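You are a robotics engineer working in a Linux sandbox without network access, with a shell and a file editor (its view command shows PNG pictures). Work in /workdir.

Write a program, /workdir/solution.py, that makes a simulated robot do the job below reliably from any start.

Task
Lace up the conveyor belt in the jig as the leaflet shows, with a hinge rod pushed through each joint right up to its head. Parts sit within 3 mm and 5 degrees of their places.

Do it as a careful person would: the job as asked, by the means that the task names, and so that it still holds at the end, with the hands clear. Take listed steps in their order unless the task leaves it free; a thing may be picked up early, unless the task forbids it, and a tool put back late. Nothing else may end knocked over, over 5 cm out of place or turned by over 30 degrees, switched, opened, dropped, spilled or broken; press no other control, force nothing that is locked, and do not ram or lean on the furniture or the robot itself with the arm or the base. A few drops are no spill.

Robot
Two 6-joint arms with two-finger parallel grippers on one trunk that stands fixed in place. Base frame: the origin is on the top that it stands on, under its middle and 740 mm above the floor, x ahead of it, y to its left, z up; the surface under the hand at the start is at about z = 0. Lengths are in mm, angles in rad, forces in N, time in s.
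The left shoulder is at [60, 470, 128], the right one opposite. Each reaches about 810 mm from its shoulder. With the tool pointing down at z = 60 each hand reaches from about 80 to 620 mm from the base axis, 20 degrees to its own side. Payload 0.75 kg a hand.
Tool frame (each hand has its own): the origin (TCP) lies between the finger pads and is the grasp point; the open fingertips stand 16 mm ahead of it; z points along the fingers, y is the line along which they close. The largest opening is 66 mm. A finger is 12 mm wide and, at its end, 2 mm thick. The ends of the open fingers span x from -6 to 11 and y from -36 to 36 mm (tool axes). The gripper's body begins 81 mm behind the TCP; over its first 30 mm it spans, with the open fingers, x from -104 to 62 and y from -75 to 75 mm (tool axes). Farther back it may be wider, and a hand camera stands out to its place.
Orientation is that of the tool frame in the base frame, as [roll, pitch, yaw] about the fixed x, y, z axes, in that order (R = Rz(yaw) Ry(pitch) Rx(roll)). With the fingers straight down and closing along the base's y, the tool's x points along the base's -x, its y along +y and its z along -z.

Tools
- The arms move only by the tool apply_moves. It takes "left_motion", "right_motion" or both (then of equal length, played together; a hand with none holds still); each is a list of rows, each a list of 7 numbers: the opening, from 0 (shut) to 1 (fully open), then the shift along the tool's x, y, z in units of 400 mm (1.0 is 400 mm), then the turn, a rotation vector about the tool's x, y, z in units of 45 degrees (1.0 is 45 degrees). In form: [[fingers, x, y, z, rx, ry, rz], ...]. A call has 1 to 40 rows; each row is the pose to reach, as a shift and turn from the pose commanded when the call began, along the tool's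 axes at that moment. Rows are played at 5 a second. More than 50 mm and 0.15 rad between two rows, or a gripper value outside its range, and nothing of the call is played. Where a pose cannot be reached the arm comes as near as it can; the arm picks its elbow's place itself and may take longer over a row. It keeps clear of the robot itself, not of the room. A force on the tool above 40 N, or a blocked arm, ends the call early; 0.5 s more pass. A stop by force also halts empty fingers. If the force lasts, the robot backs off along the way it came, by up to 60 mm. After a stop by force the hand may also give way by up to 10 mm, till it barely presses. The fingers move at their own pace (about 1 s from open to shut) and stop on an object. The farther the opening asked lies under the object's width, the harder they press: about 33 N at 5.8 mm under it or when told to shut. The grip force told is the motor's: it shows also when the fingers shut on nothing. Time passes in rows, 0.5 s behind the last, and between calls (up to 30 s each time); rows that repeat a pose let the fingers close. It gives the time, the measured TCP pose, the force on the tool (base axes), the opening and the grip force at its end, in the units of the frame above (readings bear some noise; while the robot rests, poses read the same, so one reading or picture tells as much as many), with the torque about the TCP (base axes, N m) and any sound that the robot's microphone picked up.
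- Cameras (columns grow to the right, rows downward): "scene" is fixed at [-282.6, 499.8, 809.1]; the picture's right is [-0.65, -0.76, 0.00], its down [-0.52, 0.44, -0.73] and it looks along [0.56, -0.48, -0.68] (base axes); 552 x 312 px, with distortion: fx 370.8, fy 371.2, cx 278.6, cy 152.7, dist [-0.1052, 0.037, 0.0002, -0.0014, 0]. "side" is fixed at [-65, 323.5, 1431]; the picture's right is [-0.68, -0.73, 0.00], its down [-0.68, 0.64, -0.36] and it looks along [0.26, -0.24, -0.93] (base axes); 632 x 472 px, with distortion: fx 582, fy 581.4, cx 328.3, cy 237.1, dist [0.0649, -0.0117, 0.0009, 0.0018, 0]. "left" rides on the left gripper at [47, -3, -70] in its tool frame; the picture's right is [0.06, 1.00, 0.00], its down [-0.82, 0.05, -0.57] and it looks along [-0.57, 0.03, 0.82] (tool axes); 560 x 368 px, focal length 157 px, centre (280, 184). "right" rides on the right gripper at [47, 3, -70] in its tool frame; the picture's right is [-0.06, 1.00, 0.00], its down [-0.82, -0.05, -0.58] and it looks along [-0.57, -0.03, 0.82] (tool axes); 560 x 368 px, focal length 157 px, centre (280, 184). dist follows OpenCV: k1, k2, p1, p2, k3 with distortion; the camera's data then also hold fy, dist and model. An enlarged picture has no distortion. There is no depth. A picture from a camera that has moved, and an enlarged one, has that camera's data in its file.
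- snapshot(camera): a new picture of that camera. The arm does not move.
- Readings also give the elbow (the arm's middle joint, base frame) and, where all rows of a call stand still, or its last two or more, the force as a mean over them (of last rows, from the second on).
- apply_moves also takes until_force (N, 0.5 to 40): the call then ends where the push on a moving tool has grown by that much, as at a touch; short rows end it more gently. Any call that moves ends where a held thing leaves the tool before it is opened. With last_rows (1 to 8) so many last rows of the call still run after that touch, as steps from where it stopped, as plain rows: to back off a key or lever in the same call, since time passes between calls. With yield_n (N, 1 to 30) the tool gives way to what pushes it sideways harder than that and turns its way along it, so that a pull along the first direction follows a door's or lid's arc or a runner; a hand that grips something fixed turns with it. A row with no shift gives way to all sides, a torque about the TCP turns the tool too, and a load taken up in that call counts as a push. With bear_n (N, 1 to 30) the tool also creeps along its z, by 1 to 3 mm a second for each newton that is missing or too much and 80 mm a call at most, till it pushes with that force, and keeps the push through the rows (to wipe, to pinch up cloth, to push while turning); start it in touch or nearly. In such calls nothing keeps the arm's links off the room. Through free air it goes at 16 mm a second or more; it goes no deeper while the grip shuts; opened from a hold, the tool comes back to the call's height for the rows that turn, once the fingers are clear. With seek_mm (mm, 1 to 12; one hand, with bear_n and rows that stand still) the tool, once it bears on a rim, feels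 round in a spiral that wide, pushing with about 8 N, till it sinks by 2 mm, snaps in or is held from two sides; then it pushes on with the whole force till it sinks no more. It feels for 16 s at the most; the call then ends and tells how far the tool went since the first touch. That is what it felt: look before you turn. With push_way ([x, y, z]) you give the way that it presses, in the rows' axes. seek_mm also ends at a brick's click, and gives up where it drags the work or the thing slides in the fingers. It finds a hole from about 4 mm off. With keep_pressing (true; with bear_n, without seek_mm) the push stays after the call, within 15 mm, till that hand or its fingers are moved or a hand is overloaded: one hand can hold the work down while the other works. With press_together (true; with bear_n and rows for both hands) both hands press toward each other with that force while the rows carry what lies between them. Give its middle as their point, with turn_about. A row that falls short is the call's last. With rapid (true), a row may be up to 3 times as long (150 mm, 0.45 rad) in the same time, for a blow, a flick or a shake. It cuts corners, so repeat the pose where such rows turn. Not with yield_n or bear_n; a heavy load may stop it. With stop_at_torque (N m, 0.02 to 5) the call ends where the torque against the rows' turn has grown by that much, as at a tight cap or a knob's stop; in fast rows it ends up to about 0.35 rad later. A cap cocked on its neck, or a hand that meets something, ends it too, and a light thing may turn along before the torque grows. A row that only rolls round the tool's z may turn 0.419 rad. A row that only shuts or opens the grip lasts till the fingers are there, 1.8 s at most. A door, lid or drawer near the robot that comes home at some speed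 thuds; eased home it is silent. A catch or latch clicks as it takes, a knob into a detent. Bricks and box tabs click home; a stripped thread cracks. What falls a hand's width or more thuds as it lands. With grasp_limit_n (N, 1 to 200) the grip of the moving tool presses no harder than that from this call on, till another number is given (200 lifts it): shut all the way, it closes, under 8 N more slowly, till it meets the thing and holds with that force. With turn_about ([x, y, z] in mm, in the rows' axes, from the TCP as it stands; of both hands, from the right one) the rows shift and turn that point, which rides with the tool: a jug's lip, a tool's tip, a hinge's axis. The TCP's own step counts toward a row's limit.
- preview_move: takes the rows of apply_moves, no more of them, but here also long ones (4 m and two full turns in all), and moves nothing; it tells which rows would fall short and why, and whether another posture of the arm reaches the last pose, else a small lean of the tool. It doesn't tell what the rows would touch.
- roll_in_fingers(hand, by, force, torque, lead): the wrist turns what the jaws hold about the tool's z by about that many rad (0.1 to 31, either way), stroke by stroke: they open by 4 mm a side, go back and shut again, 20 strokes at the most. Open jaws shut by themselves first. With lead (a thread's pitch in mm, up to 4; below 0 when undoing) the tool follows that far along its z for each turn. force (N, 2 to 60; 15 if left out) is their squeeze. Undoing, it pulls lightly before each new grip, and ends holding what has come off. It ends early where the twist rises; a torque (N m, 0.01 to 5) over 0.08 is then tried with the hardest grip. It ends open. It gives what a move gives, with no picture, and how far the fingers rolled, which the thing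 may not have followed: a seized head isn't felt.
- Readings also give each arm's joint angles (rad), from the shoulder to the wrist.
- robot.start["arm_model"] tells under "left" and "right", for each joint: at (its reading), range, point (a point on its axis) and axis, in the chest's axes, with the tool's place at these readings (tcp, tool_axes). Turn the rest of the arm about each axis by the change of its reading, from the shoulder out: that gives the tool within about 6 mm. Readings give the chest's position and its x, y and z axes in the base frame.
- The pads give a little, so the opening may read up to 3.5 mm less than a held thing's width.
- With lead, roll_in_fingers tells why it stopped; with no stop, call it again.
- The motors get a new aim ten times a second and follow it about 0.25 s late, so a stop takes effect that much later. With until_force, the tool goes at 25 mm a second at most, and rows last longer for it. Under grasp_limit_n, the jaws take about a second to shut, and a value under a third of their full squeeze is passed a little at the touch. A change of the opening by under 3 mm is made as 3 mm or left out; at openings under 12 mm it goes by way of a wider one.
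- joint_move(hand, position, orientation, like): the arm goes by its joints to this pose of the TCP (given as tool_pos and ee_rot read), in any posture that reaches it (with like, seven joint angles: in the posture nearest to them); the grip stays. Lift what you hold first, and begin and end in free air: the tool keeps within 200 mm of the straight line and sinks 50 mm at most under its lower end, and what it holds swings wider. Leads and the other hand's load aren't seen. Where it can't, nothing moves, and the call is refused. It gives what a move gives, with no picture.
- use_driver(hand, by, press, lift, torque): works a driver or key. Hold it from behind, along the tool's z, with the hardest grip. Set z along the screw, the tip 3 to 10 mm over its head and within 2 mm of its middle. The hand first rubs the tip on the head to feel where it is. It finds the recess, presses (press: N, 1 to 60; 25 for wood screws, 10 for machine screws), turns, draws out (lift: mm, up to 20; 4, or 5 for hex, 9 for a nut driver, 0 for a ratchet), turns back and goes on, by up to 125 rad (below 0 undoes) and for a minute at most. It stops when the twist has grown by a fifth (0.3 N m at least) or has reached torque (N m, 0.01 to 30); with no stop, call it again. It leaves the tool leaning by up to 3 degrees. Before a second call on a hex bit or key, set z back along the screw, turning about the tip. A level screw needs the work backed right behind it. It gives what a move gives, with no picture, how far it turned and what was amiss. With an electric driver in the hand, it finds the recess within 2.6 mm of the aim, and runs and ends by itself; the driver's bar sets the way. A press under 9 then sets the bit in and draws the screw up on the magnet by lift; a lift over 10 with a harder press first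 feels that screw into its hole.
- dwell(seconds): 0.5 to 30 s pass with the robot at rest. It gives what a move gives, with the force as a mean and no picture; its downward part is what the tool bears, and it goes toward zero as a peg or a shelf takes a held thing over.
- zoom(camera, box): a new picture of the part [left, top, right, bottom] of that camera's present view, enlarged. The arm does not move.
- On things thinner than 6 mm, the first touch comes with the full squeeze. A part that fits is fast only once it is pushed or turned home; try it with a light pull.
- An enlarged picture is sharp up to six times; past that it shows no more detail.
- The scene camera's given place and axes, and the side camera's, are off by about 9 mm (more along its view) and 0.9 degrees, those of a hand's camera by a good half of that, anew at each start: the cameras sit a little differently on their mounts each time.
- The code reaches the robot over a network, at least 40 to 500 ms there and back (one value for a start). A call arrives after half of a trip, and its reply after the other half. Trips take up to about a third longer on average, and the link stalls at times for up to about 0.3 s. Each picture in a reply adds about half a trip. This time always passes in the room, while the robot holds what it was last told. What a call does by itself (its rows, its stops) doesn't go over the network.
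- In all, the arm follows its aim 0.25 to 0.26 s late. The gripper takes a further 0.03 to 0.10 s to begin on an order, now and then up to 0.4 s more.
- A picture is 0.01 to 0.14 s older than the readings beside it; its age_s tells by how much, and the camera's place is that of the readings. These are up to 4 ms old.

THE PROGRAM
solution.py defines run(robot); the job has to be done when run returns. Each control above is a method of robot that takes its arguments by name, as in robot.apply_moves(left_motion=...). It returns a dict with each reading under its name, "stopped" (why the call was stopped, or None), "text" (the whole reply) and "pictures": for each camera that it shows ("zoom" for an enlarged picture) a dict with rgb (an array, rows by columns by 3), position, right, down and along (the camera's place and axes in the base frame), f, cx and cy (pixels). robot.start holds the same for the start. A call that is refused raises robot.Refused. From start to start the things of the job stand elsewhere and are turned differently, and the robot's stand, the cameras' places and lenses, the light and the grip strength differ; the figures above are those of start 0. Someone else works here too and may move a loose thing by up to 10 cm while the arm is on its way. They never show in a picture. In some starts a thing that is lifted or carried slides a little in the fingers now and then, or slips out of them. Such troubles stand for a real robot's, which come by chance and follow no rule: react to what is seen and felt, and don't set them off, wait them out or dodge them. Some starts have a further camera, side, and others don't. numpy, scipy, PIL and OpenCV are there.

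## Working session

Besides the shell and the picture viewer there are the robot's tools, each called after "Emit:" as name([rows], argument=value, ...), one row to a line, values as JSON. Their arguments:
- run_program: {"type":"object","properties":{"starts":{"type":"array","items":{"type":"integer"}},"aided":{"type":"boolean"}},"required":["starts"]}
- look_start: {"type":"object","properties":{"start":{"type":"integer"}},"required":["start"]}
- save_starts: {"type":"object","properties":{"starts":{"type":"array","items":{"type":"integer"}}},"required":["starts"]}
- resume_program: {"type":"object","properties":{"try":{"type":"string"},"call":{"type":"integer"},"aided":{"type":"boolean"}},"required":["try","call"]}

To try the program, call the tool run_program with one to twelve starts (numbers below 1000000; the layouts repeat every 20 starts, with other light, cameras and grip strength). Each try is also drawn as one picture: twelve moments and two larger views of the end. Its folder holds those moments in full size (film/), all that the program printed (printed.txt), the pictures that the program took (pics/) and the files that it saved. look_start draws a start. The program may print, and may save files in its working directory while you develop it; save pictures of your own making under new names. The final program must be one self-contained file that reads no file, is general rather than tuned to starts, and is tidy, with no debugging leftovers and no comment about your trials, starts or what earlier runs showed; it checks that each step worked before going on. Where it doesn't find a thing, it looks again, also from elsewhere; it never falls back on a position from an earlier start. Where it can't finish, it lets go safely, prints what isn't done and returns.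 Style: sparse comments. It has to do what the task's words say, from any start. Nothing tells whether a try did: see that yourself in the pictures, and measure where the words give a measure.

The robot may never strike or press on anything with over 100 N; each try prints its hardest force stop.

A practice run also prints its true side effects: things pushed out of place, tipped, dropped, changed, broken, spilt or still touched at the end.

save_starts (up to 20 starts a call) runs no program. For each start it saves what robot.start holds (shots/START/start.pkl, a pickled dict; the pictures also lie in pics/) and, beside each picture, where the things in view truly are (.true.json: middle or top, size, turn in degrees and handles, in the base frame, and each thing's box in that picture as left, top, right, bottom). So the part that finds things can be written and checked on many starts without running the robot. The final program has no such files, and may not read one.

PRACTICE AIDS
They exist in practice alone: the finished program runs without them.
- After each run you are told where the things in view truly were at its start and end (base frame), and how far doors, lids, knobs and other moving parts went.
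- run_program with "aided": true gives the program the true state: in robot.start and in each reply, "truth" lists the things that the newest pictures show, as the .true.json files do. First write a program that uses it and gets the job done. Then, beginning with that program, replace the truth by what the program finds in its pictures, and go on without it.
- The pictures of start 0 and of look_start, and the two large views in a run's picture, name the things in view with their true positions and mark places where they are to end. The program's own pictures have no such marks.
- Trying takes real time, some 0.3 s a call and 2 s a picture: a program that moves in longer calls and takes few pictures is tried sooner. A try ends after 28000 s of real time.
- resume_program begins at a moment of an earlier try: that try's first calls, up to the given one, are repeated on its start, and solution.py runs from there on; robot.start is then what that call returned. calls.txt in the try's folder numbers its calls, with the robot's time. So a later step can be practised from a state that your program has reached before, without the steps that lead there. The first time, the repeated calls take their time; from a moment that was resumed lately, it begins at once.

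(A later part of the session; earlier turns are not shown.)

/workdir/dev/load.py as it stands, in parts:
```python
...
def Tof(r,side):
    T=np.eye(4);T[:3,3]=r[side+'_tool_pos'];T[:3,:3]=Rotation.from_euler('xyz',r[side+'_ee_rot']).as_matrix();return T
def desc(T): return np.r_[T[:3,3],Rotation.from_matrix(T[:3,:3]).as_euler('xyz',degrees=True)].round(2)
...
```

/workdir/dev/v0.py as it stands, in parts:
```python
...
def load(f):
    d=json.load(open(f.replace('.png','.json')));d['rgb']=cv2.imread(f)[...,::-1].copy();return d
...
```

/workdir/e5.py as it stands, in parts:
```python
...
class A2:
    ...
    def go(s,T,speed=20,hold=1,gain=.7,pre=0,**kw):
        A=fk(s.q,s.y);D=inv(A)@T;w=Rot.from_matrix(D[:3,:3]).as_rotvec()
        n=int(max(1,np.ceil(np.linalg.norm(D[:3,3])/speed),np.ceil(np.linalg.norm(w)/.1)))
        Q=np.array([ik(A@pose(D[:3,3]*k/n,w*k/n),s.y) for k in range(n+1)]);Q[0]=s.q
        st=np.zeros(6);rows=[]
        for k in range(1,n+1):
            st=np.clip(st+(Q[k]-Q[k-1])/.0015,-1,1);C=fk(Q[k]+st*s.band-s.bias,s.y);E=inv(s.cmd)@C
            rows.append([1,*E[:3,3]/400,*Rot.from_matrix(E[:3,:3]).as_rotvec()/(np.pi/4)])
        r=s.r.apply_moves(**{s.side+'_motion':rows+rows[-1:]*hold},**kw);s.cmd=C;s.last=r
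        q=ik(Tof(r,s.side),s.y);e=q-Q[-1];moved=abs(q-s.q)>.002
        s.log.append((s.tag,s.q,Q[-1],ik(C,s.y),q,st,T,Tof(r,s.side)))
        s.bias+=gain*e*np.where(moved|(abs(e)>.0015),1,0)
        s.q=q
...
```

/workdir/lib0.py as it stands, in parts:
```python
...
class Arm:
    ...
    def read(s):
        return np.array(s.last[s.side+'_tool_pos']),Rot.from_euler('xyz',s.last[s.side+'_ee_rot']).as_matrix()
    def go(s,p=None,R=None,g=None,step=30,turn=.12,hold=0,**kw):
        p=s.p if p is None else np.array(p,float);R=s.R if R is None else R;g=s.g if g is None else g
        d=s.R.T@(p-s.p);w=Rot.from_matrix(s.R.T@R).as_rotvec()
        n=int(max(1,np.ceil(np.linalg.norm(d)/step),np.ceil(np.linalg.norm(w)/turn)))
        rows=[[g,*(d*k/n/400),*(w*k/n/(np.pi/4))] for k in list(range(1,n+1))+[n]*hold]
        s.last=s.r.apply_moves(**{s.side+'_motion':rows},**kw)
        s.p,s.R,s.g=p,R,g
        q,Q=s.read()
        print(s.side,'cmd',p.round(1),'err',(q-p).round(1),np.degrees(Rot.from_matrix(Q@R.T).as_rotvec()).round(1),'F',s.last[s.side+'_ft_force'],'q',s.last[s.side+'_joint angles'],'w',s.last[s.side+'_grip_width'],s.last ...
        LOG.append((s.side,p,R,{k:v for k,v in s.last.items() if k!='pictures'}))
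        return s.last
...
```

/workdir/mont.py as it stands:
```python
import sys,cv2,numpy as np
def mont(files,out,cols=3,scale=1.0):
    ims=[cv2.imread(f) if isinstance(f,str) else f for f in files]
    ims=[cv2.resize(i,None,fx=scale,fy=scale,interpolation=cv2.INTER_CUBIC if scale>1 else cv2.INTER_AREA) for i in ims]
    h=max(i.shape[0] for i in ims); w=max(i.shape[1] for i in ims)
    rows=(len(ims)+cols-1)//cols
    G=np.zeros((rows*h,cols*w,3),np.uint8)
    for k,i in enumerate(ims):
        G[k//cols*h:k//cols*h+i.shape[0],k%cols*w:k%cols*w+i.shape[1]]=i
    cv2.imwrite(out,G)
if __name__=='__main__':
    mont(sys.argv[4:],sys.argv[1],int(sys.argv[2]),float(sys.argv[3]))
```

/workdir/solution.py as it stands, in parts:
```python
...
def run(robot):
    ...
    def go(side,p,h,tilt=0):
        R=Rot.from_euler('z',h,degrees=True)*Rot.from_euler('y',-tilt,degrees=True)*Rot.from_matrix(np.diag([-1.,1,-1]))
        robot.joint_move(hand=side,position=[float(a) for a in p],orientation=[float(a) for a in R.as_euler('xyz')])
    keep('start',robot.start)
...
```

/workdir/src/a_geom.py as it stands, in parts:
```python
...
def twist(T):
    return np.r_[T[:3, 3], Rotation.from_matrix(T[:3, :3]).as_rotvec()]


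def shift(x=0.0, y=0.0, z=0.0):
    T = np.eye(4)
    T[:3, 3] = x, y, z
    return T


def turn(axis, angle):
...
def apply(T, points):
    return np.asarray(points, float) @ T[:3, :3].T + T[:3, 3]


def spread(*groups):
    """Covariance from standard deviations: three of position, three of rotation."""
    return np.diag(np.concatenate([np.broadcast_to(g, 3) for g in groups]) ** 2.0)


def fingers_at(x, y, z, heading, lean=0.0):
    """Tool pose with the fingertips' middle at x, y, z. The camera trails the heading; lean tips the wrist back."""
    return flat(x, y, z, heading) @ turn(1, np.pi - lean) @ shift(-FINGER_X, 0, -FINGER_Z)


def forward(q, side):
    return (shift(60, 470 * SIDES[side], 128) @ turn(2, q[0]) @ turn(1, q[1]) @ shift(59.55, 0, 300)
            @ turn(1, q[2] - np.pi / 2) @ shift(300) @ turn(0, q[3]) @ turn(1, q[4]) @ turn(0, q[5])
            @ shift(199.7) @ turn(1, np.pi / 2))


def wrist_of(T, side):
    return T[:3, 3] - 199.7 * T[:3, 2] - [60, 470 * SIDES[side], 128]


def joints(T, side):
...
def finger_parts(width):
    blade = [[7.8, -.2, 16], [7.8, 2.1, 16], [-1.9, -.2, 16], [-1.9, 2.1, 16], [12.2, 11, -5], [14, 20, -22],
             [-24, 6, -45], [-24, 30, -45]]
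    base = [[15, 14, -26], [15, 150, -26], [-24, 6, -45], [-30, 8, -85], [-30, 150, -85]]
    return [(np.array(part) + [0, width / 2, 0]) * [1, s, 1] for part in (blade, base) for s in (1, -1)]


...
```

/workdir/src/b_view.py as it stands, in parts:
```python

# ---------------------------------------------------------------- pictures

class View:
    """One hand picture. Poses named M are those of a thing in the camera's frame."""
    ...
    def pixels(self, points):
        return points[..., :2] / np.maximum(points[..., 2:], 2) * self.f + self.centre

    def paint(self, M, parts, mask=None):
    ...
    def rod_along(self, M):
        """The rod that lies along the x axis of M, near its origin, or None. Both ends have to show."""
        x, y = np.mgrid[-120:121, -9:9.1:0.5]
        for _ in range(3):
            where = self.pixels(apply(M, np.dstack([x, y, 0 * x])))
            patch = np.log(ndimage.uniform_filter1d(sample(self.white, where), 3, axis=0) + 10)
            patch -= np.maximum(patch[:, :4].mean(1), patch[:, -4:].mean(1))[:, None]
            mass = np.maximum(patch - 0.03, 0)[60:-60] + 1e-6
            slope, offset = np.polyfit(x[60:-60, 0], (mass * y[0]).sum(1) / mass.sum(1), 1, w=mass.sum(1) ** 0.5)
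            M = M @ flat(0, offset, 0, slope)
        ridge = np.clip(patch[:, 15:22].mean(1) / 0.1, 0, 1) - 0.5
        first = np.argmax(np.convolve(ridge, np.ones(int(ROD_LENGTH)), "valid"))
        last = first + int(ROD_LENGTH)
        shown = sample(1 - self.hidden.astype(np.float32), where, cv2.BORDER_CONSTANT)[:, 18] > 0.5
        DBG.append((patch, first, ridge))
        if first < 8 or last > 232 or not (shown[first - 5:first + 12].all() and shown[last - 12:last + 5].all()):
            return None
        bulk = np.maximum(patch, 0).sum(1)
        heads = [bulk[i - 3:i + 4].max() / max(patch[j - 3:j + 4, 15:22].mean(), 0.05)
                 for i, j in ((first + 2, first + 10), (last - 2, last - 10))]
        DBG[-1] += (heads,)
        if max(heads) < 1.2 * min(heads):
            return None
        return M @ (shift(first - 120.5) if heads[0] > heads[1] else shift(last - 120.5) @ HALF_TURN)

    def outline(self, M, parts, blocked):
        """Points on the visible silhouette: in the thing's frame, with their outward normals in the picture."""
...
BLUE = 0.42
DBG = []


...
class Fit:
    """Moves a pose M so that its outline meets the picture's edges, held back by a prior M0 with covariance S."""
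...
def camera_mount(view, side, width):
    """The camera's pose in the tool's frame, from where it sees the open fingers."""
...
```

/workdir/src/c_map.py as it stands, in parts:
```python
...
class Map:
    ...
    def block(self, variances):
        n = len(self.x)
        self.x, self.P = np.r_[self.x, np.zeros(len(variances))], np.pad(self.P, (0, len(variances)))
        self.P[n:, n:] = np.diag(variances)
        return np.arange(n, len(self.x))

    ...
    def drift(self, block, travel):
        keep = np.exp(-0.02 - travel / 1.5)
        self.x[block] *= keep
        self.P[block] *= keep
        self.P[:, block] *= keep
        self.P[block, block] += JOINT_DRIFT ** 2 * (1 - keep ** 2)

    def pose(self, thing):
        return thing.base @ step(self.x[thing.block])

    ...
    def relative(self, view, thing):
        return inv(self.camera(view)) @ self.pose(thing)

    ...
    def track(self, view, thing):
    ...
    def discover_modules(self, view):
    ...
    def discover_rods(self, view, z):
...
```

View /workdir/pics/a.png

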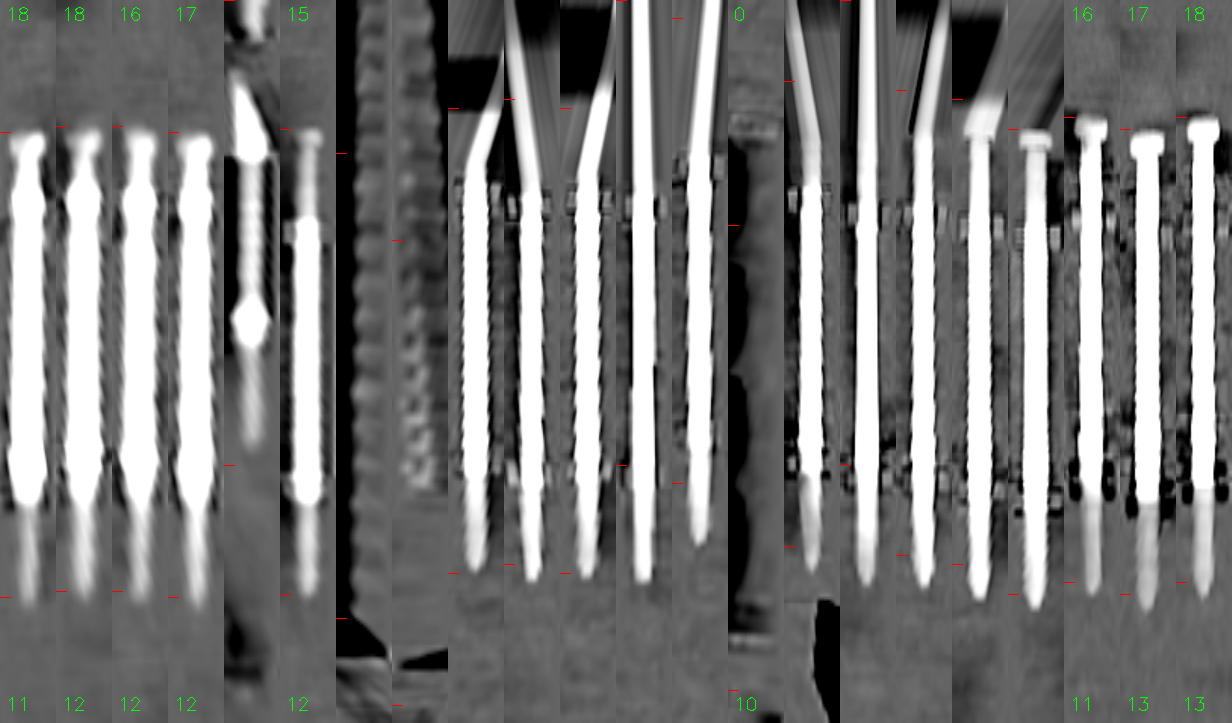

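```bash
cd /workdir; python - <<'E'
p='/workdir/src/b_view.py';s=open(p).read()
s=s.replace("        DBG.append((patch, first, ridge))\n","").replace("        DBG[-1] += (heads,)\n","").replace("\nDBG = []","")
open(p,'w').write(s)
E
cat > src/d_arm.py <<'E'


# ---------------------------------------------------------------- the arms

FRICTION_LAG = np.array([4, 9, 6, 2.5, 2, 5]) * 1e-3
REACH = 600.0


class Setback(Exception):
    """A step did not work out; it may be tried again."""


def reported_pose(reply, side):
    T = shift(*reply[side + "_tool_pos"])
    T[:3, :3] = Rotation.from_euler("xyz", reply[side + "_ee_rot"]).as_matrix()
    return T


def reported_camera(picture):
    T = shift(*picture["position"])
    T[:3, :3] = Rotation.from_matrix(np.transpose([picture[k] for k in ("right", "down", "along")])).as_matrix()
    return T


def wrap(angle):
    return (angle + np.pi) % (2 * np.pi) - np.pi


def heading_of(T):
    return np.arctan2(-T[0, 1], T[1, 1])


class Arm:
    def __init__(self, robot, world, side):
        self.robot, self.world, self.side = robot, world, side
        self.offset, self.wander = world.block(JOINT_OFFSET ** 2), world.block(JOINT_DRIFT ** 2)
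        self.note(robot.start)
        self.nominal = inv(reported_pose(robot.start, side)) @ reported_camera(robot.start["pictures"][side])
        self.focal, self.size = robot.start["pictures"][side]["f"], robot.start["pictures"][side]["rgb"].shape[:2]
        self.mount, self.q_seen = self.nominal, self.q
        self.command, self.synced = forward(self.q, side), False
        self.sag, self.opening = np.array([0, 0.012, 0, 0, 0, 0]), OPEN
        self.held, self.hold = None, None

    def note(self, reply):
        self.q, self.width = joints(reported_pose(reply, self.side), self.side), reply[self.side + "_grip_width"]

    def misreading(self):
        return self.world.x[self.offset] + self.world.x[self.wander]

    def tool(self, q=None):
        return forward((self.q if q is None else q) + self.misreading(), self.side)

    def slack(self, T):
        """How far a pose is from the arm's limits, roughly in mm."""
        q, wrist = joints(T, self.side), wrist_of(T, self.side)
        return min(REACH - norm(wrist), norm(wrist[:2]) - 130, 200 * (2.9 - abs(q[5])), 200 * (2.08 - q[4]),
                   200 * (q[4] - 0.3), 200 * (1.17 - q[1] + self.misreading()[1]), 200 * (2.95 - q[2]))

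    def between(self, A, B, pace):
        """Poses from A to B, turning the way round that the last joint allows."""
        swing = [joints(T, self.side)[0] for T in (A, B)]
        spin = wrap(heading_of(B) - swing[1]) - wrap(heading_of(A) - swing[0]) + swing[1] - swing[0]
        tilt = twist(inv(turn(2, spin) @ A) @ B)[3:]
        count = int(max(norm(B[:3, 3] - A[:3, 3]) / pace, np.hypot(spin, norm(tilt)) / 0.1)) + 1
        poses = []
        for t in np.arange(1, count + 1) / count:
            T = turn(2, t * spin) @ A @ pose(r=t * tilt)
            T[:3, 3] = (1 - t) * A[:3, 3] + t * B[:3, 3]
            wrist = wrist_of(T, self.side)
            T[:2, 3] -= wrist[:2] * max(0, 1 - np.sqrt(max(REACH ** 2 - wrist[2] ** 2, 1)) / norm(wrist[:2]))
            poses.append(T)
        return poses

    def play(self, commands):
        for k in range(0, len(commands), 24):
            rows = [[self.opening / OPEN, *twist(inv(self.command) @ T) / np.repeat([400, np.pi / 4], 3)]
                    for T in commands[k:k + 24]]
            reply = self.robot.apply_moves(**{self.side + "_motion": np.array(rows).tolist()})
            self.command = commands[k:k + 24][-1]
            self.note(reply)
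            if reply["stopped"] or "short" in reply["text"]:
                self.command, self.synced = forward(self.q - self.sag, self.side), False
                raise Setback(f"the {self.side} arm was stopped")

    def move(self, *poses, pace=30, learn=0.7):
        """Moves through true poses. The commands lead by the joints' friction lag and allow for their sag."""
        path = [self.tool()]
        for T in poses:
            path += self.between(path[-1], T, pace)
        Q = np.array([joints(T, self.side) for T in path]) - self.misreading()
        lead, commands = np.zeros(6), []
        for before, q in zip(Q, Q[1:]):
            lead = np.clip(lead + (q - before) / 0.0015, -1, 1)
            commands.append(forward(q + lead * FRICTION_LAG - self.sag, self.side))
        self.play(commands + commands[-1:])
        LOG.append(('move', self.side, pace, learn, Q, lead, self.sag.copy(), self.q, self.held is not None))  #D
        self.sag += learn * np.clip(self.q - Q[-1], -0.02, 0.02)
        return self.tool()[:3, 3] - poses[-1][:3, 3]

    def synchronise(self):
        """Rows count from the commanded pose, which only an absolute move makes known."""
        if not self.synced:
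            target = forward(self.q - self.sag, self.side)
            self.note(self.robot.joint_move(hand=self.side, position=target[:3, 3].tolist(),
                                            orientation=Rotation.from_matrix(target[:3, :3]).as_euler("xyz").tolist()))
            self.command, self.synced = target, True

    def fingers(self, opening):
        self.opening = opening
        self.play([self.command] * 2)

    def picture(self, around=None, scale=1.0):
        """A picture; enlarged about a point in the tool's frame if one is given."""
        if around is None:
            picture = self.robot.snapshot(camera=self.side)["pictures"][self.side]
        else:
            p, size = apply(inv(self.mount), around), np.array(self.size[::-1])
            corner = np.clip(p[:2] / p[2] * self.focal + size / 2 - size / scale / 2, 0, size - size / scale)
            picture = self.robot.zoom(camera=self.side, box=np.r_[corner, corner + size / scale].tolist())["pictures"]["zoom"]
        view = View(picture, picture["f"] / self.focal)
        view.arm, view.q = self, joints(reported_camera(picture) @ inv(self.nominal), self.side)
        view.hidden = cv2.dilate(view.paint(inv(self.mount), finger_parts(self.width)), np.ones((3, 3)))
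        self.world.drift(self.wander, norm(view.q - self.q_seen))
        self.q_seen = view.q
        SHOTS.append((view, picture))  #D
        return view

    def calibrate(self):
        self.mount, share = camera_mount(self.picture([0, 0, 0], 2.3), self.side, self.width)
        return share > 0.8

    def check_hold(self, view):
        """Measures where the held thing sits in the hand."""
        M0, parts, hidden = inv(self.mount) @ self.hold, self.held.parts, view.hidden
        fit = Fit(view, lambda M: view.outline(M, parts, hidden), self.held.colour, M0, spread(3, 0.05), reaches=(12, 8, 5, 3, 2))
        say('hold', f'{fit.share:.2f} n {fit.count:.0f}', twist(inv(M0) @ fit.M) * [1, 1, 1, 57, 57, 57], 'w', self.width); FITS.append((view, fit))  #D
        if fit.share < 0.6:
            raise Setback("the part is not in the hand as it was")
        self.hold = self.mount @ fit.M
        view.hidden = hidden | cv2.dilate(view.paint(fit.M, parts), np.ones((3, 3)))
        return fit
E
cat > src/e_job.py <<'E'


# ---------------------------------------------------------------- the job

def depth_in(points, T, low, high):
    """Least distance from points to a box in frame T; below zero inside it."""
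    gap = np.maximum(low - apply(inv(T), points), apply(inv(T), points) - high)
    return np.min(norm(np.maximum(gap, 0), axis=1) + np.minimum(gap.max(1), 0))


def hand_points(opening):
    w = opening / 2
    layers = [((-2, 8), (w + 2,), 16), ((-6, 12), (w + 7,), 4), ((-10, 14), (w, w + 14), -8),
              ((-16, 16), (w, w + 25, w + 48), -24), ((-28, 0, 28), (0, 30, w + 48), -55),
              ((-104, -70, -35, 0, 35, 62), (0, 38, 75), -81), ((-104, -50, 0, 62), (0, 75), -111), ((40, 70), (22,), -62),
              ((-40, 40), (40,), -160)]
    return np.array([[x, s * y, z] for xs, ys, z in layers for x in xs for y in ys for s in (1, -1)], float)


class Job:
    def __init__(self, robot):
        self.robot, self.world = robot, Map()
        self.arms = {side: Arm(robot, self.world, side) for side in SIDES}
        self.belt = {}

    # ------------------------------------------------------------ looking

    def look(self, arm, discover=False, around=None, scale=1.0):
        view, world = arm.picture(around, scale), self.world
        if arm.held:
            arm.check_hold(view)
        for thing in sorted(world.things, key=lambda t: norm(world.relative(view, t)[:3, 3])):
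            world.track(view, thing)
        if discover:
            world.discover_modules(view)
            if arm.side == "right":
                world.discover_rods(view, RACK_Z)
        shown(self, view)  #D
        return view

    def loose(self, *kinds):
        return [t for t in self.world.things if t.kind in kinds and t.slot is None]

    def slot(self, k):
        return self.world.pose(self.world.jig) @ shift(-PITCH * k)

    def park(self, arm):
        s = SIDES[arm.side]
        self.travel(arm, fingers_at(300, 400 * s, 260, -s * np.pi / 2, -0.17))

    def survey(self):
        left, right = self.arms.values()
        for arm in (left, right):
            arm.synchronise()
            arm.calibrate()
        for arm, places in ((right, [(320, -400, 260, 90), (320, -210, 240, 90)]),
                            (left, [(300, 400, 260, -90), (300, 220, 260, -90), (330, 20, 170, -180)])):
            for x, y, z, heading in places:
                self.travel(arm, fingers_at(x, y, z, np.radians(heading), -0.2))
                self.look(arm, discover=True)
            if arm is right:
                self.park(arm)
        say('map', *[f'{t.kind}{desc(self.world.pose(t))[[0, 1, 5]].round()}{t.fin:.0f}' for t in self.world.things])  #D

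    # ------------------------------------------------------------ keeping clear

    def clearance(self, points, skip=None):
        """Least distance from points to what stands about; the leaflet's place is only known roughly."""
        world, gaps = self.world, [np.inf]
        for thing in world.things:
            if thing is not skip and thing.kind != "rod":
                T = world.pose(thing)
                gaps.append(depth_in(points, T, [-27, -HALF_LENGTH, -30], [27, HALF_LENGTH, THICK]))
                if thing.kind == "flight" or (thing.slot is None and thing.fin > -10):
                    gaps.append(depth_in(points, T, FIN.min(0), FIN.max(0)))
        gaps.append(np.min(norm(points[:, :2], axis=1) - np.where(points[:, 2] < 130, 55, 35)))
        for s in (1, -1):
            gaps.append(np.min(norm(points[:, :2] - [60, 470 * s], axis=1) - np.where(points[:, 2] < 60, 115, 70)))
        if world.jig:
            J = world.pose(world.jig)
            gaps.append(depth_in(points, J, [-237, 76.5, -40], [55, 90, 15]))
            gaps.append(depth_in(points, J, [-237, -82, -40], [55, 90, -3]))
            gaps.append(8 + 0.3 * depth_in(points, J @ shift(55, 0, -PLATE_Z) @ turn(1, 0.47), [0, -350, 0], [200, 195, 300]))
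            gaps.append(8 + 0.3 * (250 - apply(inv(J), points)[:, 0].max()))
        return min(gaps)

    def travel(self, arm, goal):
        """Goes to a pose by way of free air, turning where there is room."""
        here, body = arm.tool(), hand_points(arm.opening)
        if arm.held:
            body = np.vstack([body, apply(arm.hold, np.vstack(arm.held.parts)[::7])])
        lowest = [apply(T, body)[:, 2].min() for T in (here, goal)]
        routes = []
        for height in (60, 95):
            A, B = (shift(z=max(0, height - low)) @ T for T, low in zip((here, goal), lowest))
            routes.append([A, B])
            for x, y in ((270, 230), (330, 330)):
                hub = [shift(x - T[0, 3], y * SIDES[arm.side] - T[1, 3]) @ T for T in (A, B)]
                routes += [[A, hub[0], B], [A, hub[1], B], [A, *hub, B]]
        scores = []
        for route in routes:
            path = [T for A, B in zip(route, route[1:]) for T in arm.between(A, B, 30)]
            gaps = [min(self.clearance(apply(T, body)), 10 + arm.slack(T)) for T in path]
            scores.append(min(gaps) - min(12, gaps[-1], self.clearance(apply(route[0], body))) + 0.01 * np.mean(np.minimum(gaps, 30)))
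            if scores[-1] > -1:
                break
        say('route', np.round(scores, 1))  #D
        return arm.move(*routes[int(np.argmax(scores))], goal)

    # ------------------------------------------------------------ modules

    def choose_grip(self, modules, k):
        """The module, arm and grip on a knuckle with the most room, here and in the jig."""
        options = []
        for module in modules:
            for arm in self.arms.values():
                for flip in (np.eye(4), HALF_TURN):
                    for y, lean, cost in [(y, lean, a + b) for y, a in ((9.5, 0), (-28.5, 5), (47.5, 8))
                                          for lean, b in ((15, 0), (24, 3), (9, 4))]:
                        grip = fingers_at(-21, y, 4, np.pi, -np.radians(lean))
                        pick, place = self.world.pose(module) @ flip @ grip, self.slot(k) @ grip
                        slack = min(arm.slack(T) for T in (pick, shift(z=50) @ pick, place, shift(-22, 0, 35) @ place))
                        if slack < -5:
                            continue
                        room = min(self.clearance(apply(pick, hand_points(36)), module),
                                   self.clearance(apply(shift(-22) @ place, hand_points(20)[16:])))
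                        options.append((min(room, 15) * 2 + min(slack, 25) - cost - 3 * (arm.side == "right")
                                        - 4 * max(0, 4 - room), module, arm, flip, grip, room, slack))
        if not options:
            raise Setback("no module is within reach")
        best = max(options, key=lambda o: o[0])
        say('grip', best[2].side, desc(self.world.pose(best[1]) @ best[3])[[0, 1, 5]], desc(best[4]), f'room {best[5]:.0f} slack {best[6]:.0f}')  #D
        return best[1:5]

    def pick_module(self, k):
        world = self.world
        module, arm, flip, grip = self.choose_grip(self.loose("flight" if k in FLIGHT_SLOTS else "flat"), k)
        for other in self.arms.values():
            if other is not arm and other.tool()[1, 3] * SIDES[other.side] < 350:
                self.park(other)
        arm.opening = 36
        self.travel(arm, shift(z=55) @ world.pose(module) @ flip @ grip)
        view = self.look(arm)
        if module.seen is not view:
            raise Setback("the module is not where it was")
        back = shift(-4, 0, 22)
        e = arm.move(world.pose(module) @ flip @ back @ grip, pace=10)
        view = self.look(arm)
        e2 = arm.move(world.pose(module) @ flip @ grip, pace=6)
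        say('pick err', e, e2, 'fingers at', apply(inv(world.pose(module) @ flip) @ arm.tool(), [FINGER_X, 0, FINGER_Z]))  #D
        arm.fingers(0)
        arm.held, arm.hold = module, inv(arm.tool()) @ world.pose(module) @ flip
        world.things.remove(module)
        arm.move(shift(z=15) @ arm.tool(), pace=8)
        self.look(arm)
        return arm

    def place_module(self, arm, k):
        world, module = self.world, arm.held
        last = self.belt.get(k - 1, world.jig)

        def at(x, y, z):
            return world.pose(last) @ shift(x - PITCH, y, z) @ inv(arm.hold)

        def offset():
            return twist(inv(world.pose(last) @ shift(-PITCH)) @ arm.tool() @ arm.hold) * [1, 1, 1, 57.3, 57.3, 57.3]

        self.travel(arm, at(-28, -2, 28))
        self.look(arm)
        say('hover', offset())  #D
        arm.move(at(-34, -2, 5), pace=8)
        self.look(arm)
        say('low', offset())  #D
        for x in (-28, -22):
            arm.move(at(x, -0.5, 2.5), pace=3)
            say('run', offset())  #D
        self.look(arm)
        say('seen', offset())  #D
        for x, z in ((-18, 0.5), (-12, 0), (-5, 0), (1, 0)):
            arm.move(at(x, 0, z), pace=3, learn=0.5 if x < -15 else 0)
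            say('slide', offset())  #D
        T = arm.tool() @ arm.hold
        arm.fingers(30)
        arm.held, module.slot, self.belt[k] = None, k, module
        world.put(module, world.pose(last) @ shift(-PITCH), spread((3, 2, 0.3), (0.004, 0.004, 0.02)))
        world.things.append(module)
        arm.move(shift(-3, 0, 20) @ arm.tool(), shift(-5, 0, 70) @ arm.tool(), pace=10)
        self.look(arm)
        say('placed', module.seen is SHOTS[-1][0], desc(inv(self.slot(k)) @ world.pose(module)))  #D


def run(robot):
    job = Job(robot)
    job.survey()
    for k in range(1, 6):
        job.place_module(job.pick_module(k), k)
E
cat > src/z_debug.py <<'E'


import pickle, traceback, os
np.set_printoptions(suppress=True, linewidth=200, precision=1)
LOG, SHOTS, FITS, LINES, REPLIES = [], [], [], [], []
SAVE = True
def say(*a):
    LINES.append(' '.join(str(x) for x in a))
def desc(T): return np.r_[T[:3,3],Rotation.from_matrix(T[:3,:3]).as_euler('xyz',degrees=True)].round(2)
_measure = Map.measure
def measure(self, view, thing, start=None):
    fit = _measure(self, view, thing, start); FITS.append((view, fit))
    view.__dict__.setdefault('notes', []).append(f"{thing.kind}{thing.slot if thing.slot is not None else ''}{'*' if start is not None else ''}:{fit.share:.2f}/{fit.count:.0f}" + (f"/s{fit.surprise:.1f}" if fit.share else ''))
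    return fit
Map.measure = measure
def shown(job, view):
    n = len(SHOTS); im = SHOTS[-1][1]['rgb'][..., ::-1].copy()
    say(f'  [{n}]', view.arm.side[0], *getattr(view, 'notes', []))
    for v, f in FITS:
        if v is view and f.share:
            for u, g in zip(v.pixels(apply(f.M, f.points)), f.good):
                cv2.circle(im, tuple(np.round(u * 16).astype(int).tolist()), 8, (0, 255, 0) if g else (0, 0, 255), -1, cv2.LINE_AA, 4)
    cv2.putText(im, str(n), (5, 360), 0, .7, (0, 255, 255), 2)
    if SAVE: cv2.imwrite(f'v{n:03d}.jpg', im, [cv2.IMWRITE_JPEG_QUALITY, 92])
    FITS.clear(); SHOTS[-1] = (view, None)
    if len(SHOTS) > 1: SHOTS[-2] = None
class Tap:
    def __init__(s, robot): s.r = robot; s.start = robot.start; s.Refused = robot.Refused; REPLIES.append(('start', {}, robot.start))
    def __getattr__(s, name):
        def call(**kw):
            r = getattr(s.r, name)(**kw); REPLIES.append((name, kw, r))
            if name == 'apply_moves' and (r['stopped'] or 'short' in r['text']): say('STOP', len(REPLIES) - 1, r['stopped'], r['text'][:300])
            return r
        return call
_run = run
def run(robot):
    try: _run(Tap(robot))
    except Exception: say(traceback.format_exc()); print('EXC', traceback.format_exc()[-300:])
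    finally:
        open('log.txt', 'w').write('\n'.join(LINES) + '\n'); pickle.dump((REPLIES, LOG), open('rec.pkl', 'wb'))
E
cat > build.py <<'E'
import glob,sys,re
final='final' in sys.argv
s=''.join(open(f).read() for f in sorted(glob.glob('/workdir/src/[a-%s]_*.py'%('y' if final else 'z'))))
if final: s=''.join(l for l in s.splitlines(True) if not l.rstrip().endswith('#D'))
open('/workdir/solution.py','w').write(s);compile(s,'solution.py','exec');print(len(s.splitlines()),'lines')
E
python build.py
python -c "
import pickle;r=pickle.load(open('runs/005_start1/log.pkl','rb'))[3][3];print(r['text'])"
```

```text
949 lines
time_s: 11.3
left_tool_pos: [303.3, 295.3, 249.2]
left_ee_rot: [3.133, 0.005, -3.136]
left_ft_force: [4.7, -3.6, 3.0]
left_moment: [0.02, -0.07, 0.11]
left_grip_width: 66.0
left_grasp_force: 0.1
left_joint angles: [0.63, -0.195, 0.0, 1.716, -0.01, 1.623, 0.634]
left_elbow: [60.1, 469.9, 434.2]
right_tool_pos: [394.7, -468.9, 202.4]
right_ee_rot: [3.138, -0.019, 3.138]
right_ft_force: [-0.4, 0.6, 0.1]
right_moment: [-0.04, -0.02, -0.07]
right_grip_width: 66.0
right_grasp_force: 0.0
right_joint angles: [0.002, -0.065, 0.0, 1.733, 0.003, 1.494, 0.003]
right_elbow: [99.9, -470.0, 431.1]
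left joints allow a turn about the tool's z of: [3.665, -2.443]
chest position: [-0.0, 0.2, 128.0]
chest axes: [[1.0, 0.0, 0.0], [0.0, 1.0, 0.0], [0.0, 0.0, 1.0]]
```

Emit:
run_program(starts=[1])

```text
start 1: the program ran to its end; ended at 203 s after 129 calls; force stops 0; side effects: none; picture: runs/013_start1/film.png
truly, at the start (base frame, mm): flight module middle [295.0, 432.0, 26.0], turned -147.0 degrees; hinge rod middle [256.0, -262.0, 25.0], turned -11.0 degrees; flat belt module middle [175.0, 269.0, 8.0], turned 101.0 degrees; hinge rod middle [292.0, -269.0, 25.0], turned 169.0 degrees; flat belt module middle [267.0, 202.0, 8.0], turned -97.0 degrees; hinge rod middle [326.0, -275.0, 25.0], turned 169.0 degrees; flight module middle [450.0, 296.0, 26.0], turned 87.0 degrees; hinge rod middle [361.0, -282.0, 25.0], turned 169.0 degrees; flat belt module middle [357.0, 231.0, 8.0], turned -90.0 degrees; hinge rod middle [395.0, -288.0, 25.0], turned 169.0 degrees; rod rack middle [326.0, -276.0, 13.0], turned -101.0 degrees; probe chart middle [584.0, -855.0, 133.0], turned -90.0 degrees; leaflet middle [568.0, -78.0, 133.0], turned -92.0 degrees
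truly, at the end (base frame, mm): flight module middle [367.0, 6.0, 54.0], turned 90.0 degrees; hinge rod middle [256.0, -262.0, 25.0], turned -11.0 degrees; flat belt module middle [208.0, 6.0, 36.0], turned 89.0 degrees; hinge rod middle [292.0, -269.0, 25.0], turned 169.0 degrees; flat belt module middle [289.0, 6.0, 36.0], turned 90.0 degrees; hinge rod middle [326.0, -275.0, 25.0], turned 169.0 degrees; flight module middle [249.0, 6.0, 54.0], turned 90.0 degrees; hinge rod middle [361.0, -282.0, 25.0], turned 169.0 degrees; flat belt module middle [329.0, 6.0, 36.0], turned -90.0 degrees; hinge rod middle [395.0, -288.0, 25.0], turned 169.0 degrees; rod rack middle [326.0, -276.0, 13.0], turned -101.0 degrees; leaflet middle [568.0, -78.0, 133.0], turned -92.0 degrees
```

```bash
cd /workdir; cut -c1-190 runs/013_start1/log.txt | grep -v route | head -75; python mont.py pics/a.png 4 .85 runs/013_start1/v0{07,08,09,10,11,12,13,14,15,41,42,47}.jpg
```

```text
  [3] r rod*:1.00/43/s0.3 rod*:0.99/42/s0.2 rod*:1.00/43/s0.2 rod*:1.00/44/s0.2 rod*:1.00/43/s0.2
  [4] r rod:0.98/74/s1.0 rod:0.99/76/s0.5 rod:0.98/73/s0.4 rod:0.99/77/s0.7 rod:0.99/78/s0.8 end*:0.08/3/s1.9 flat*:0.16/8/s0.8 end*:0.90/20/s0.5 flat*:0.06/5/s0.9 flight*:0.08/6/s2.8
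  [5] l flat*:0.99/90/s0.4 flat*:0.88/45/s0.2 flat*:0.86/24/s0.4 flight*:0.71/21/s1.0 flat*:0.90/43/s0.2 flat*:0.80/22/s0.3 flight*:0.81/23/s0.3
  [6] l flat:0.98/76/s0.7 flat:1.00/79/s1.0 end0:0.75/15/s1.4 end0*:0.75/15/s1.4 flat*:0.84/74/s1.1 flat*:0.00/0 flight*:0.00/0 flight*:0.83/85/s1.2 flat*:0.45/8/s0.6 flight*:0.25/5/s0.2
  [7] l end0:0.72/53/s0.9 end0*:0.72/53/s0.9 flat:0.96/39/s1.4 flat:0.98/127/s2.1 flight:1.00/64/s0.7 rod:0.88/57/s0.4 rod:0.90/61/s0.3 rod:0.95/68/s0.4 rod:0.97/61/s0.5 flat:0.78/32/s0.9
map rod[ 241. -337.   79.]0 rod[ 276. -344.   79.]0 rod[ 311. -351.   79.]0 rod[ 380. -364.   79.]0 rod[ 346. -357.   79.]0 end[406.   7.  -0.]0 flight[297. 436. 123.]100 flat[359. 232.  -0.
grip left [297.3 435.5 123. ] [-27.9   9.5  18.7 180.  -15.   -0. ] room 25 slack 80
  [8] l flight:0.90/190/s1.3 flat:0.87/63/s1.9 flat:1.00/50/s0.4 flight:0.87/63/s1.2
  [9] l flight:0.89/261/s1.1 flat:0.88/60/s2.0 flat:0.96/59/s0.6 flight:0.96/41/s1.0
pick err [0.2 0.1 2. ] [ 0.4 -0.  -1. ] fingers at [-21.3   9.1   3. ]
hold 0.76 n 308 [-0.1  0.2 -0.3 -0.2 -0.  -0.2] w 17.8
  [10] l flat:1.00/44/s0.6 flight:1.00/29/s0.9
hold 0.72 n 290 [-0.1  0.1  0.1 -0.  -0.1 -0. ] w 17.8
  [11] l end0:0.85/133/s0.8 flat:1.00/42/s0.9 flat:1.00/76/s1.2 rod:1.00/27/s0.8 rod:0.00/0 rod*:0.00/0
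hover [-31.   -4.7  24.4  -0.2  -0.2  -0.5]
hold 0.71 n 283 [-0.  0. -0.  0.  0.  0.] w 17.8
  [12] l end0:0.72/81/s1.4 end0*:0.72/82/s1.4 flat:1.00/72/s1.3
low [-33.2  -1.1   4.1   0.4   0.2   0.1]
run [-28.    0.4   2.1   0.3   0.1   0.2]
run [-23.3  -0.4   1.3  -0.    0.1   0.2]
hold 0.70 n 281 [ 0.   0.  -0.  -0.1 -0.   0. ] w 17.8
  [13] l end0:0.71/124/s1.0 end0*:0.71/124/s1.0 flat:0.99/77/s0.4
seen [-23.1  -0.6   1.1  -0.1   0.2   0.2]
slide [-18.6   0.5  -0.   -0.    0.1  -0.4]
slide [-12.1   0.5   0.4   0.2  -0.1  -0.1]
slide [-5.8  0.5 -0.1  0.2 -0.1  0.1]
slide [ 1.3  0.4  0.   0.2 -0.2  0.1]
  [14] l flight1:0.81/66/s0.6 end0:1.00/11/s0.3 flat:1.00/134/s0.8 rod:0.98/52/s0.4 rod:0.95/36/s0.6 rod:0.89/16/s0.8
placed True [ 0.   0.6 -0.  -0.  -0.1  0.2]
grip left [357.4 231.3  -0.1] [-27.9   9.5  18.7 180.  -15.   -0. ] room 17 slack 71
  [15] l flat:0.93/183/s0.9 flat:0.97/60/s0.7 flight:0.91/84/s0.9 flat:0.89/70/s0.8
  [16] l flat:0.92/239/s0.6 flat:0.92/63/s0.9 flat:0.93/82/s1.0
pick err [ 1.3 -1.6  5.4] [ 0.6 -0.5  1.1] fingers at [-20.3   8.8   5.1]
hold 0.91 n 312 [ 0.6  0.7 -0.7 -0.3 -0.2 -0.3] w 17.5
  [17] l flat:1.00/54/s0.8
hold 0.89 n 305 [ 0.   0.   0.1 -0.  -0.1  0. ] w 17.5
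  [18] l flight1:0.74/104/s0.7 flight1*:0.74/104/s0.7 flat:0.98/80/s1.0 rod:1.00/19/s0.7
hover [-33.1   1.3  22.1   0.8   0.1  -0.3]
hold 0.86 n 296 [ 0.   0.   0.   0.  -0.1  0. ] w 17.5
  [19] l flight1:0.71/81/s0.8 flight1*:0.71/81/s0.8 flat:1.00/47/s0.9 rod:1.00/13/s0.3
low [-31.9  -4.6   7.2  -0.4  -0.3   0.4]
run [-27.8  -1.    2.2  -0.1   0.1   0. ]
run [-23.4   0.1   2.5   0.4   0.1  -0. ]
hold 0.85 n 293 [-0.   0.   0.   0.   0.1 -0. ] w 17.5
  [20] l flight1:0.72/122/s0.6 flight1*:0.72/121/s0.6 flat:1.00/49/s0.6
seen [-23.6  -0.2   2.4   0.4   0.2  -0.1]
slide [-17.   -0.3   1.5  -0.1   0.   -0.2]
slide [-14.3   0.1   0.3   0.1  -0.2  -0.2]
slide [-5.4 -0.   0.2  0.2 -0.2 -0.1]
slide [ 0.9 -0.2 -0.3  0.2 -0.4 -0.2]
  [21] l flat2:0.85/73/s0.6 flight1:0.70/18/s0.9 flight1*:0.70/18/s0.9 end0:1.00/12/s0.5 flat:0.95/69/s0.8 rod:0.00/0 rod*:0.00/0 rod:0.98/54/s1.4 rod:0.96/38/s0.4 rod:0.90/20/s0.2
placed True [-0.2  0.8 -0.1 -0.  -0.1  0.1]
grip left [266.3 202.4 173.4] [-27.9   9.5  18.7 180.  -15.   -0. ] room 24 slack 104
  [22] l flat:0.94/189/s0.7 flat:0.89/74/s0.4
  [23] l flat:0.94/259/s0.2
pick err [ 0.9 -2.2  3.9] [-0.3 -1.3  1.1] fingers at [-20.9  10.9   5.1]
hold 0.91 n 299 [ 0.3  1.7 -0.6 -0.1 -0.  -0.4] w 17.5
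  [24] l
hold 0.86 n 282 [-0.1 -0.  -0.  -0.1 -0.  -0. ] w 17.5
  [25] l flat2:0.82/95/s0.6 rod:1.00/23/s0.9
hover [-26.5  -2.5  29.3  -0.6  -0.6   0.2]
hold 0.88 n 292 [-0.   0.1  0.  -0.  -0.  -0. ] w 17.5
  [26] l flat2:0.72/86/s1.0 flat2*:0.71/84/s0.9
low [-33.   -1.8   6.8  -0.1   0.2   0.2]
run [-28.3  -0.4   3.2   0.2   0.2  -0.1]
run [-21.9   0.    0.8   0.3  -0.2  -0.1]
hold 0.83 n 275 [-0.  0. -0. -0.  0.  0.] w 17.5
  [27] l flat2:0.69/129/s0.6 flat2*:0.69/129/s0.6
seen [-21.8  -0.3   0.6   0.2  -0.1  -0.1]
slide [-19.4  -0.1   0.2   0.1   0.2  -0.1]
slide [-12.3  -0.3  -0.1  -0.1   0.1   0. ]
slide [-7.8 -0.2 -0.3 -0.2 -0.  -0.3]
slide [-1.8 -0.2 -0.5 -0.2 -0.  -0.3]
  [28] l flat3:0.83/75/s0.9 flat2:1.00/17/s0.4 flight1:1.00/17/s0.5 rod:0.98/58/s0.5 rod:0.96/42/s1.0 rod:0.92/24/s0.8 rod:0.00/0 rod*:0.00/0
placed True [-2.3  1.1 -0.2 -0.1 -0.1 -0.1][ WARN:0@0.029] global loadsave.cpp:275 findDecoder imread_('runs/013_start1/v047.jpg'): can't open/read file: check file path/integrity
Traceback (most recent call last):
  File "/workdir/mont.py", line 12, in <module>
    mont(sys.argv[4:],sys.argv[1],int(sys.argv[2]),float(sys.argv[3]))
    ~~~~^^^^^^^^^^^^^^^^^^^^^^^^^^^^^^^^^^^^^^^^^^^^^^^^^^^^^^^^^^^^^^
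  File "/workdir/mont.py", line 4, in mont
    ims=[cv2.resize(i,None,fx=scale,fy=scale,interpolation=cv2.INTER_CUBIC if scale>1 else cv2.INTER_AREA) for i in ims]
         ~~~~~~~~~~^^^^^^^^^^^^^^^^^^^^^^^^^^^^^^^^^^^^^^^^^^^^^^^^^^^^^^^^^^^^^^^^^^^^^^^^^^^^^^^^^^^^^^^
cv2.error: OpenCV(4.12.0) /io/opencv/modules/imgproc/src/resize.cpp:4208: error: (-215:Assertion failed) !ssize.empty() in function 'resize'
```

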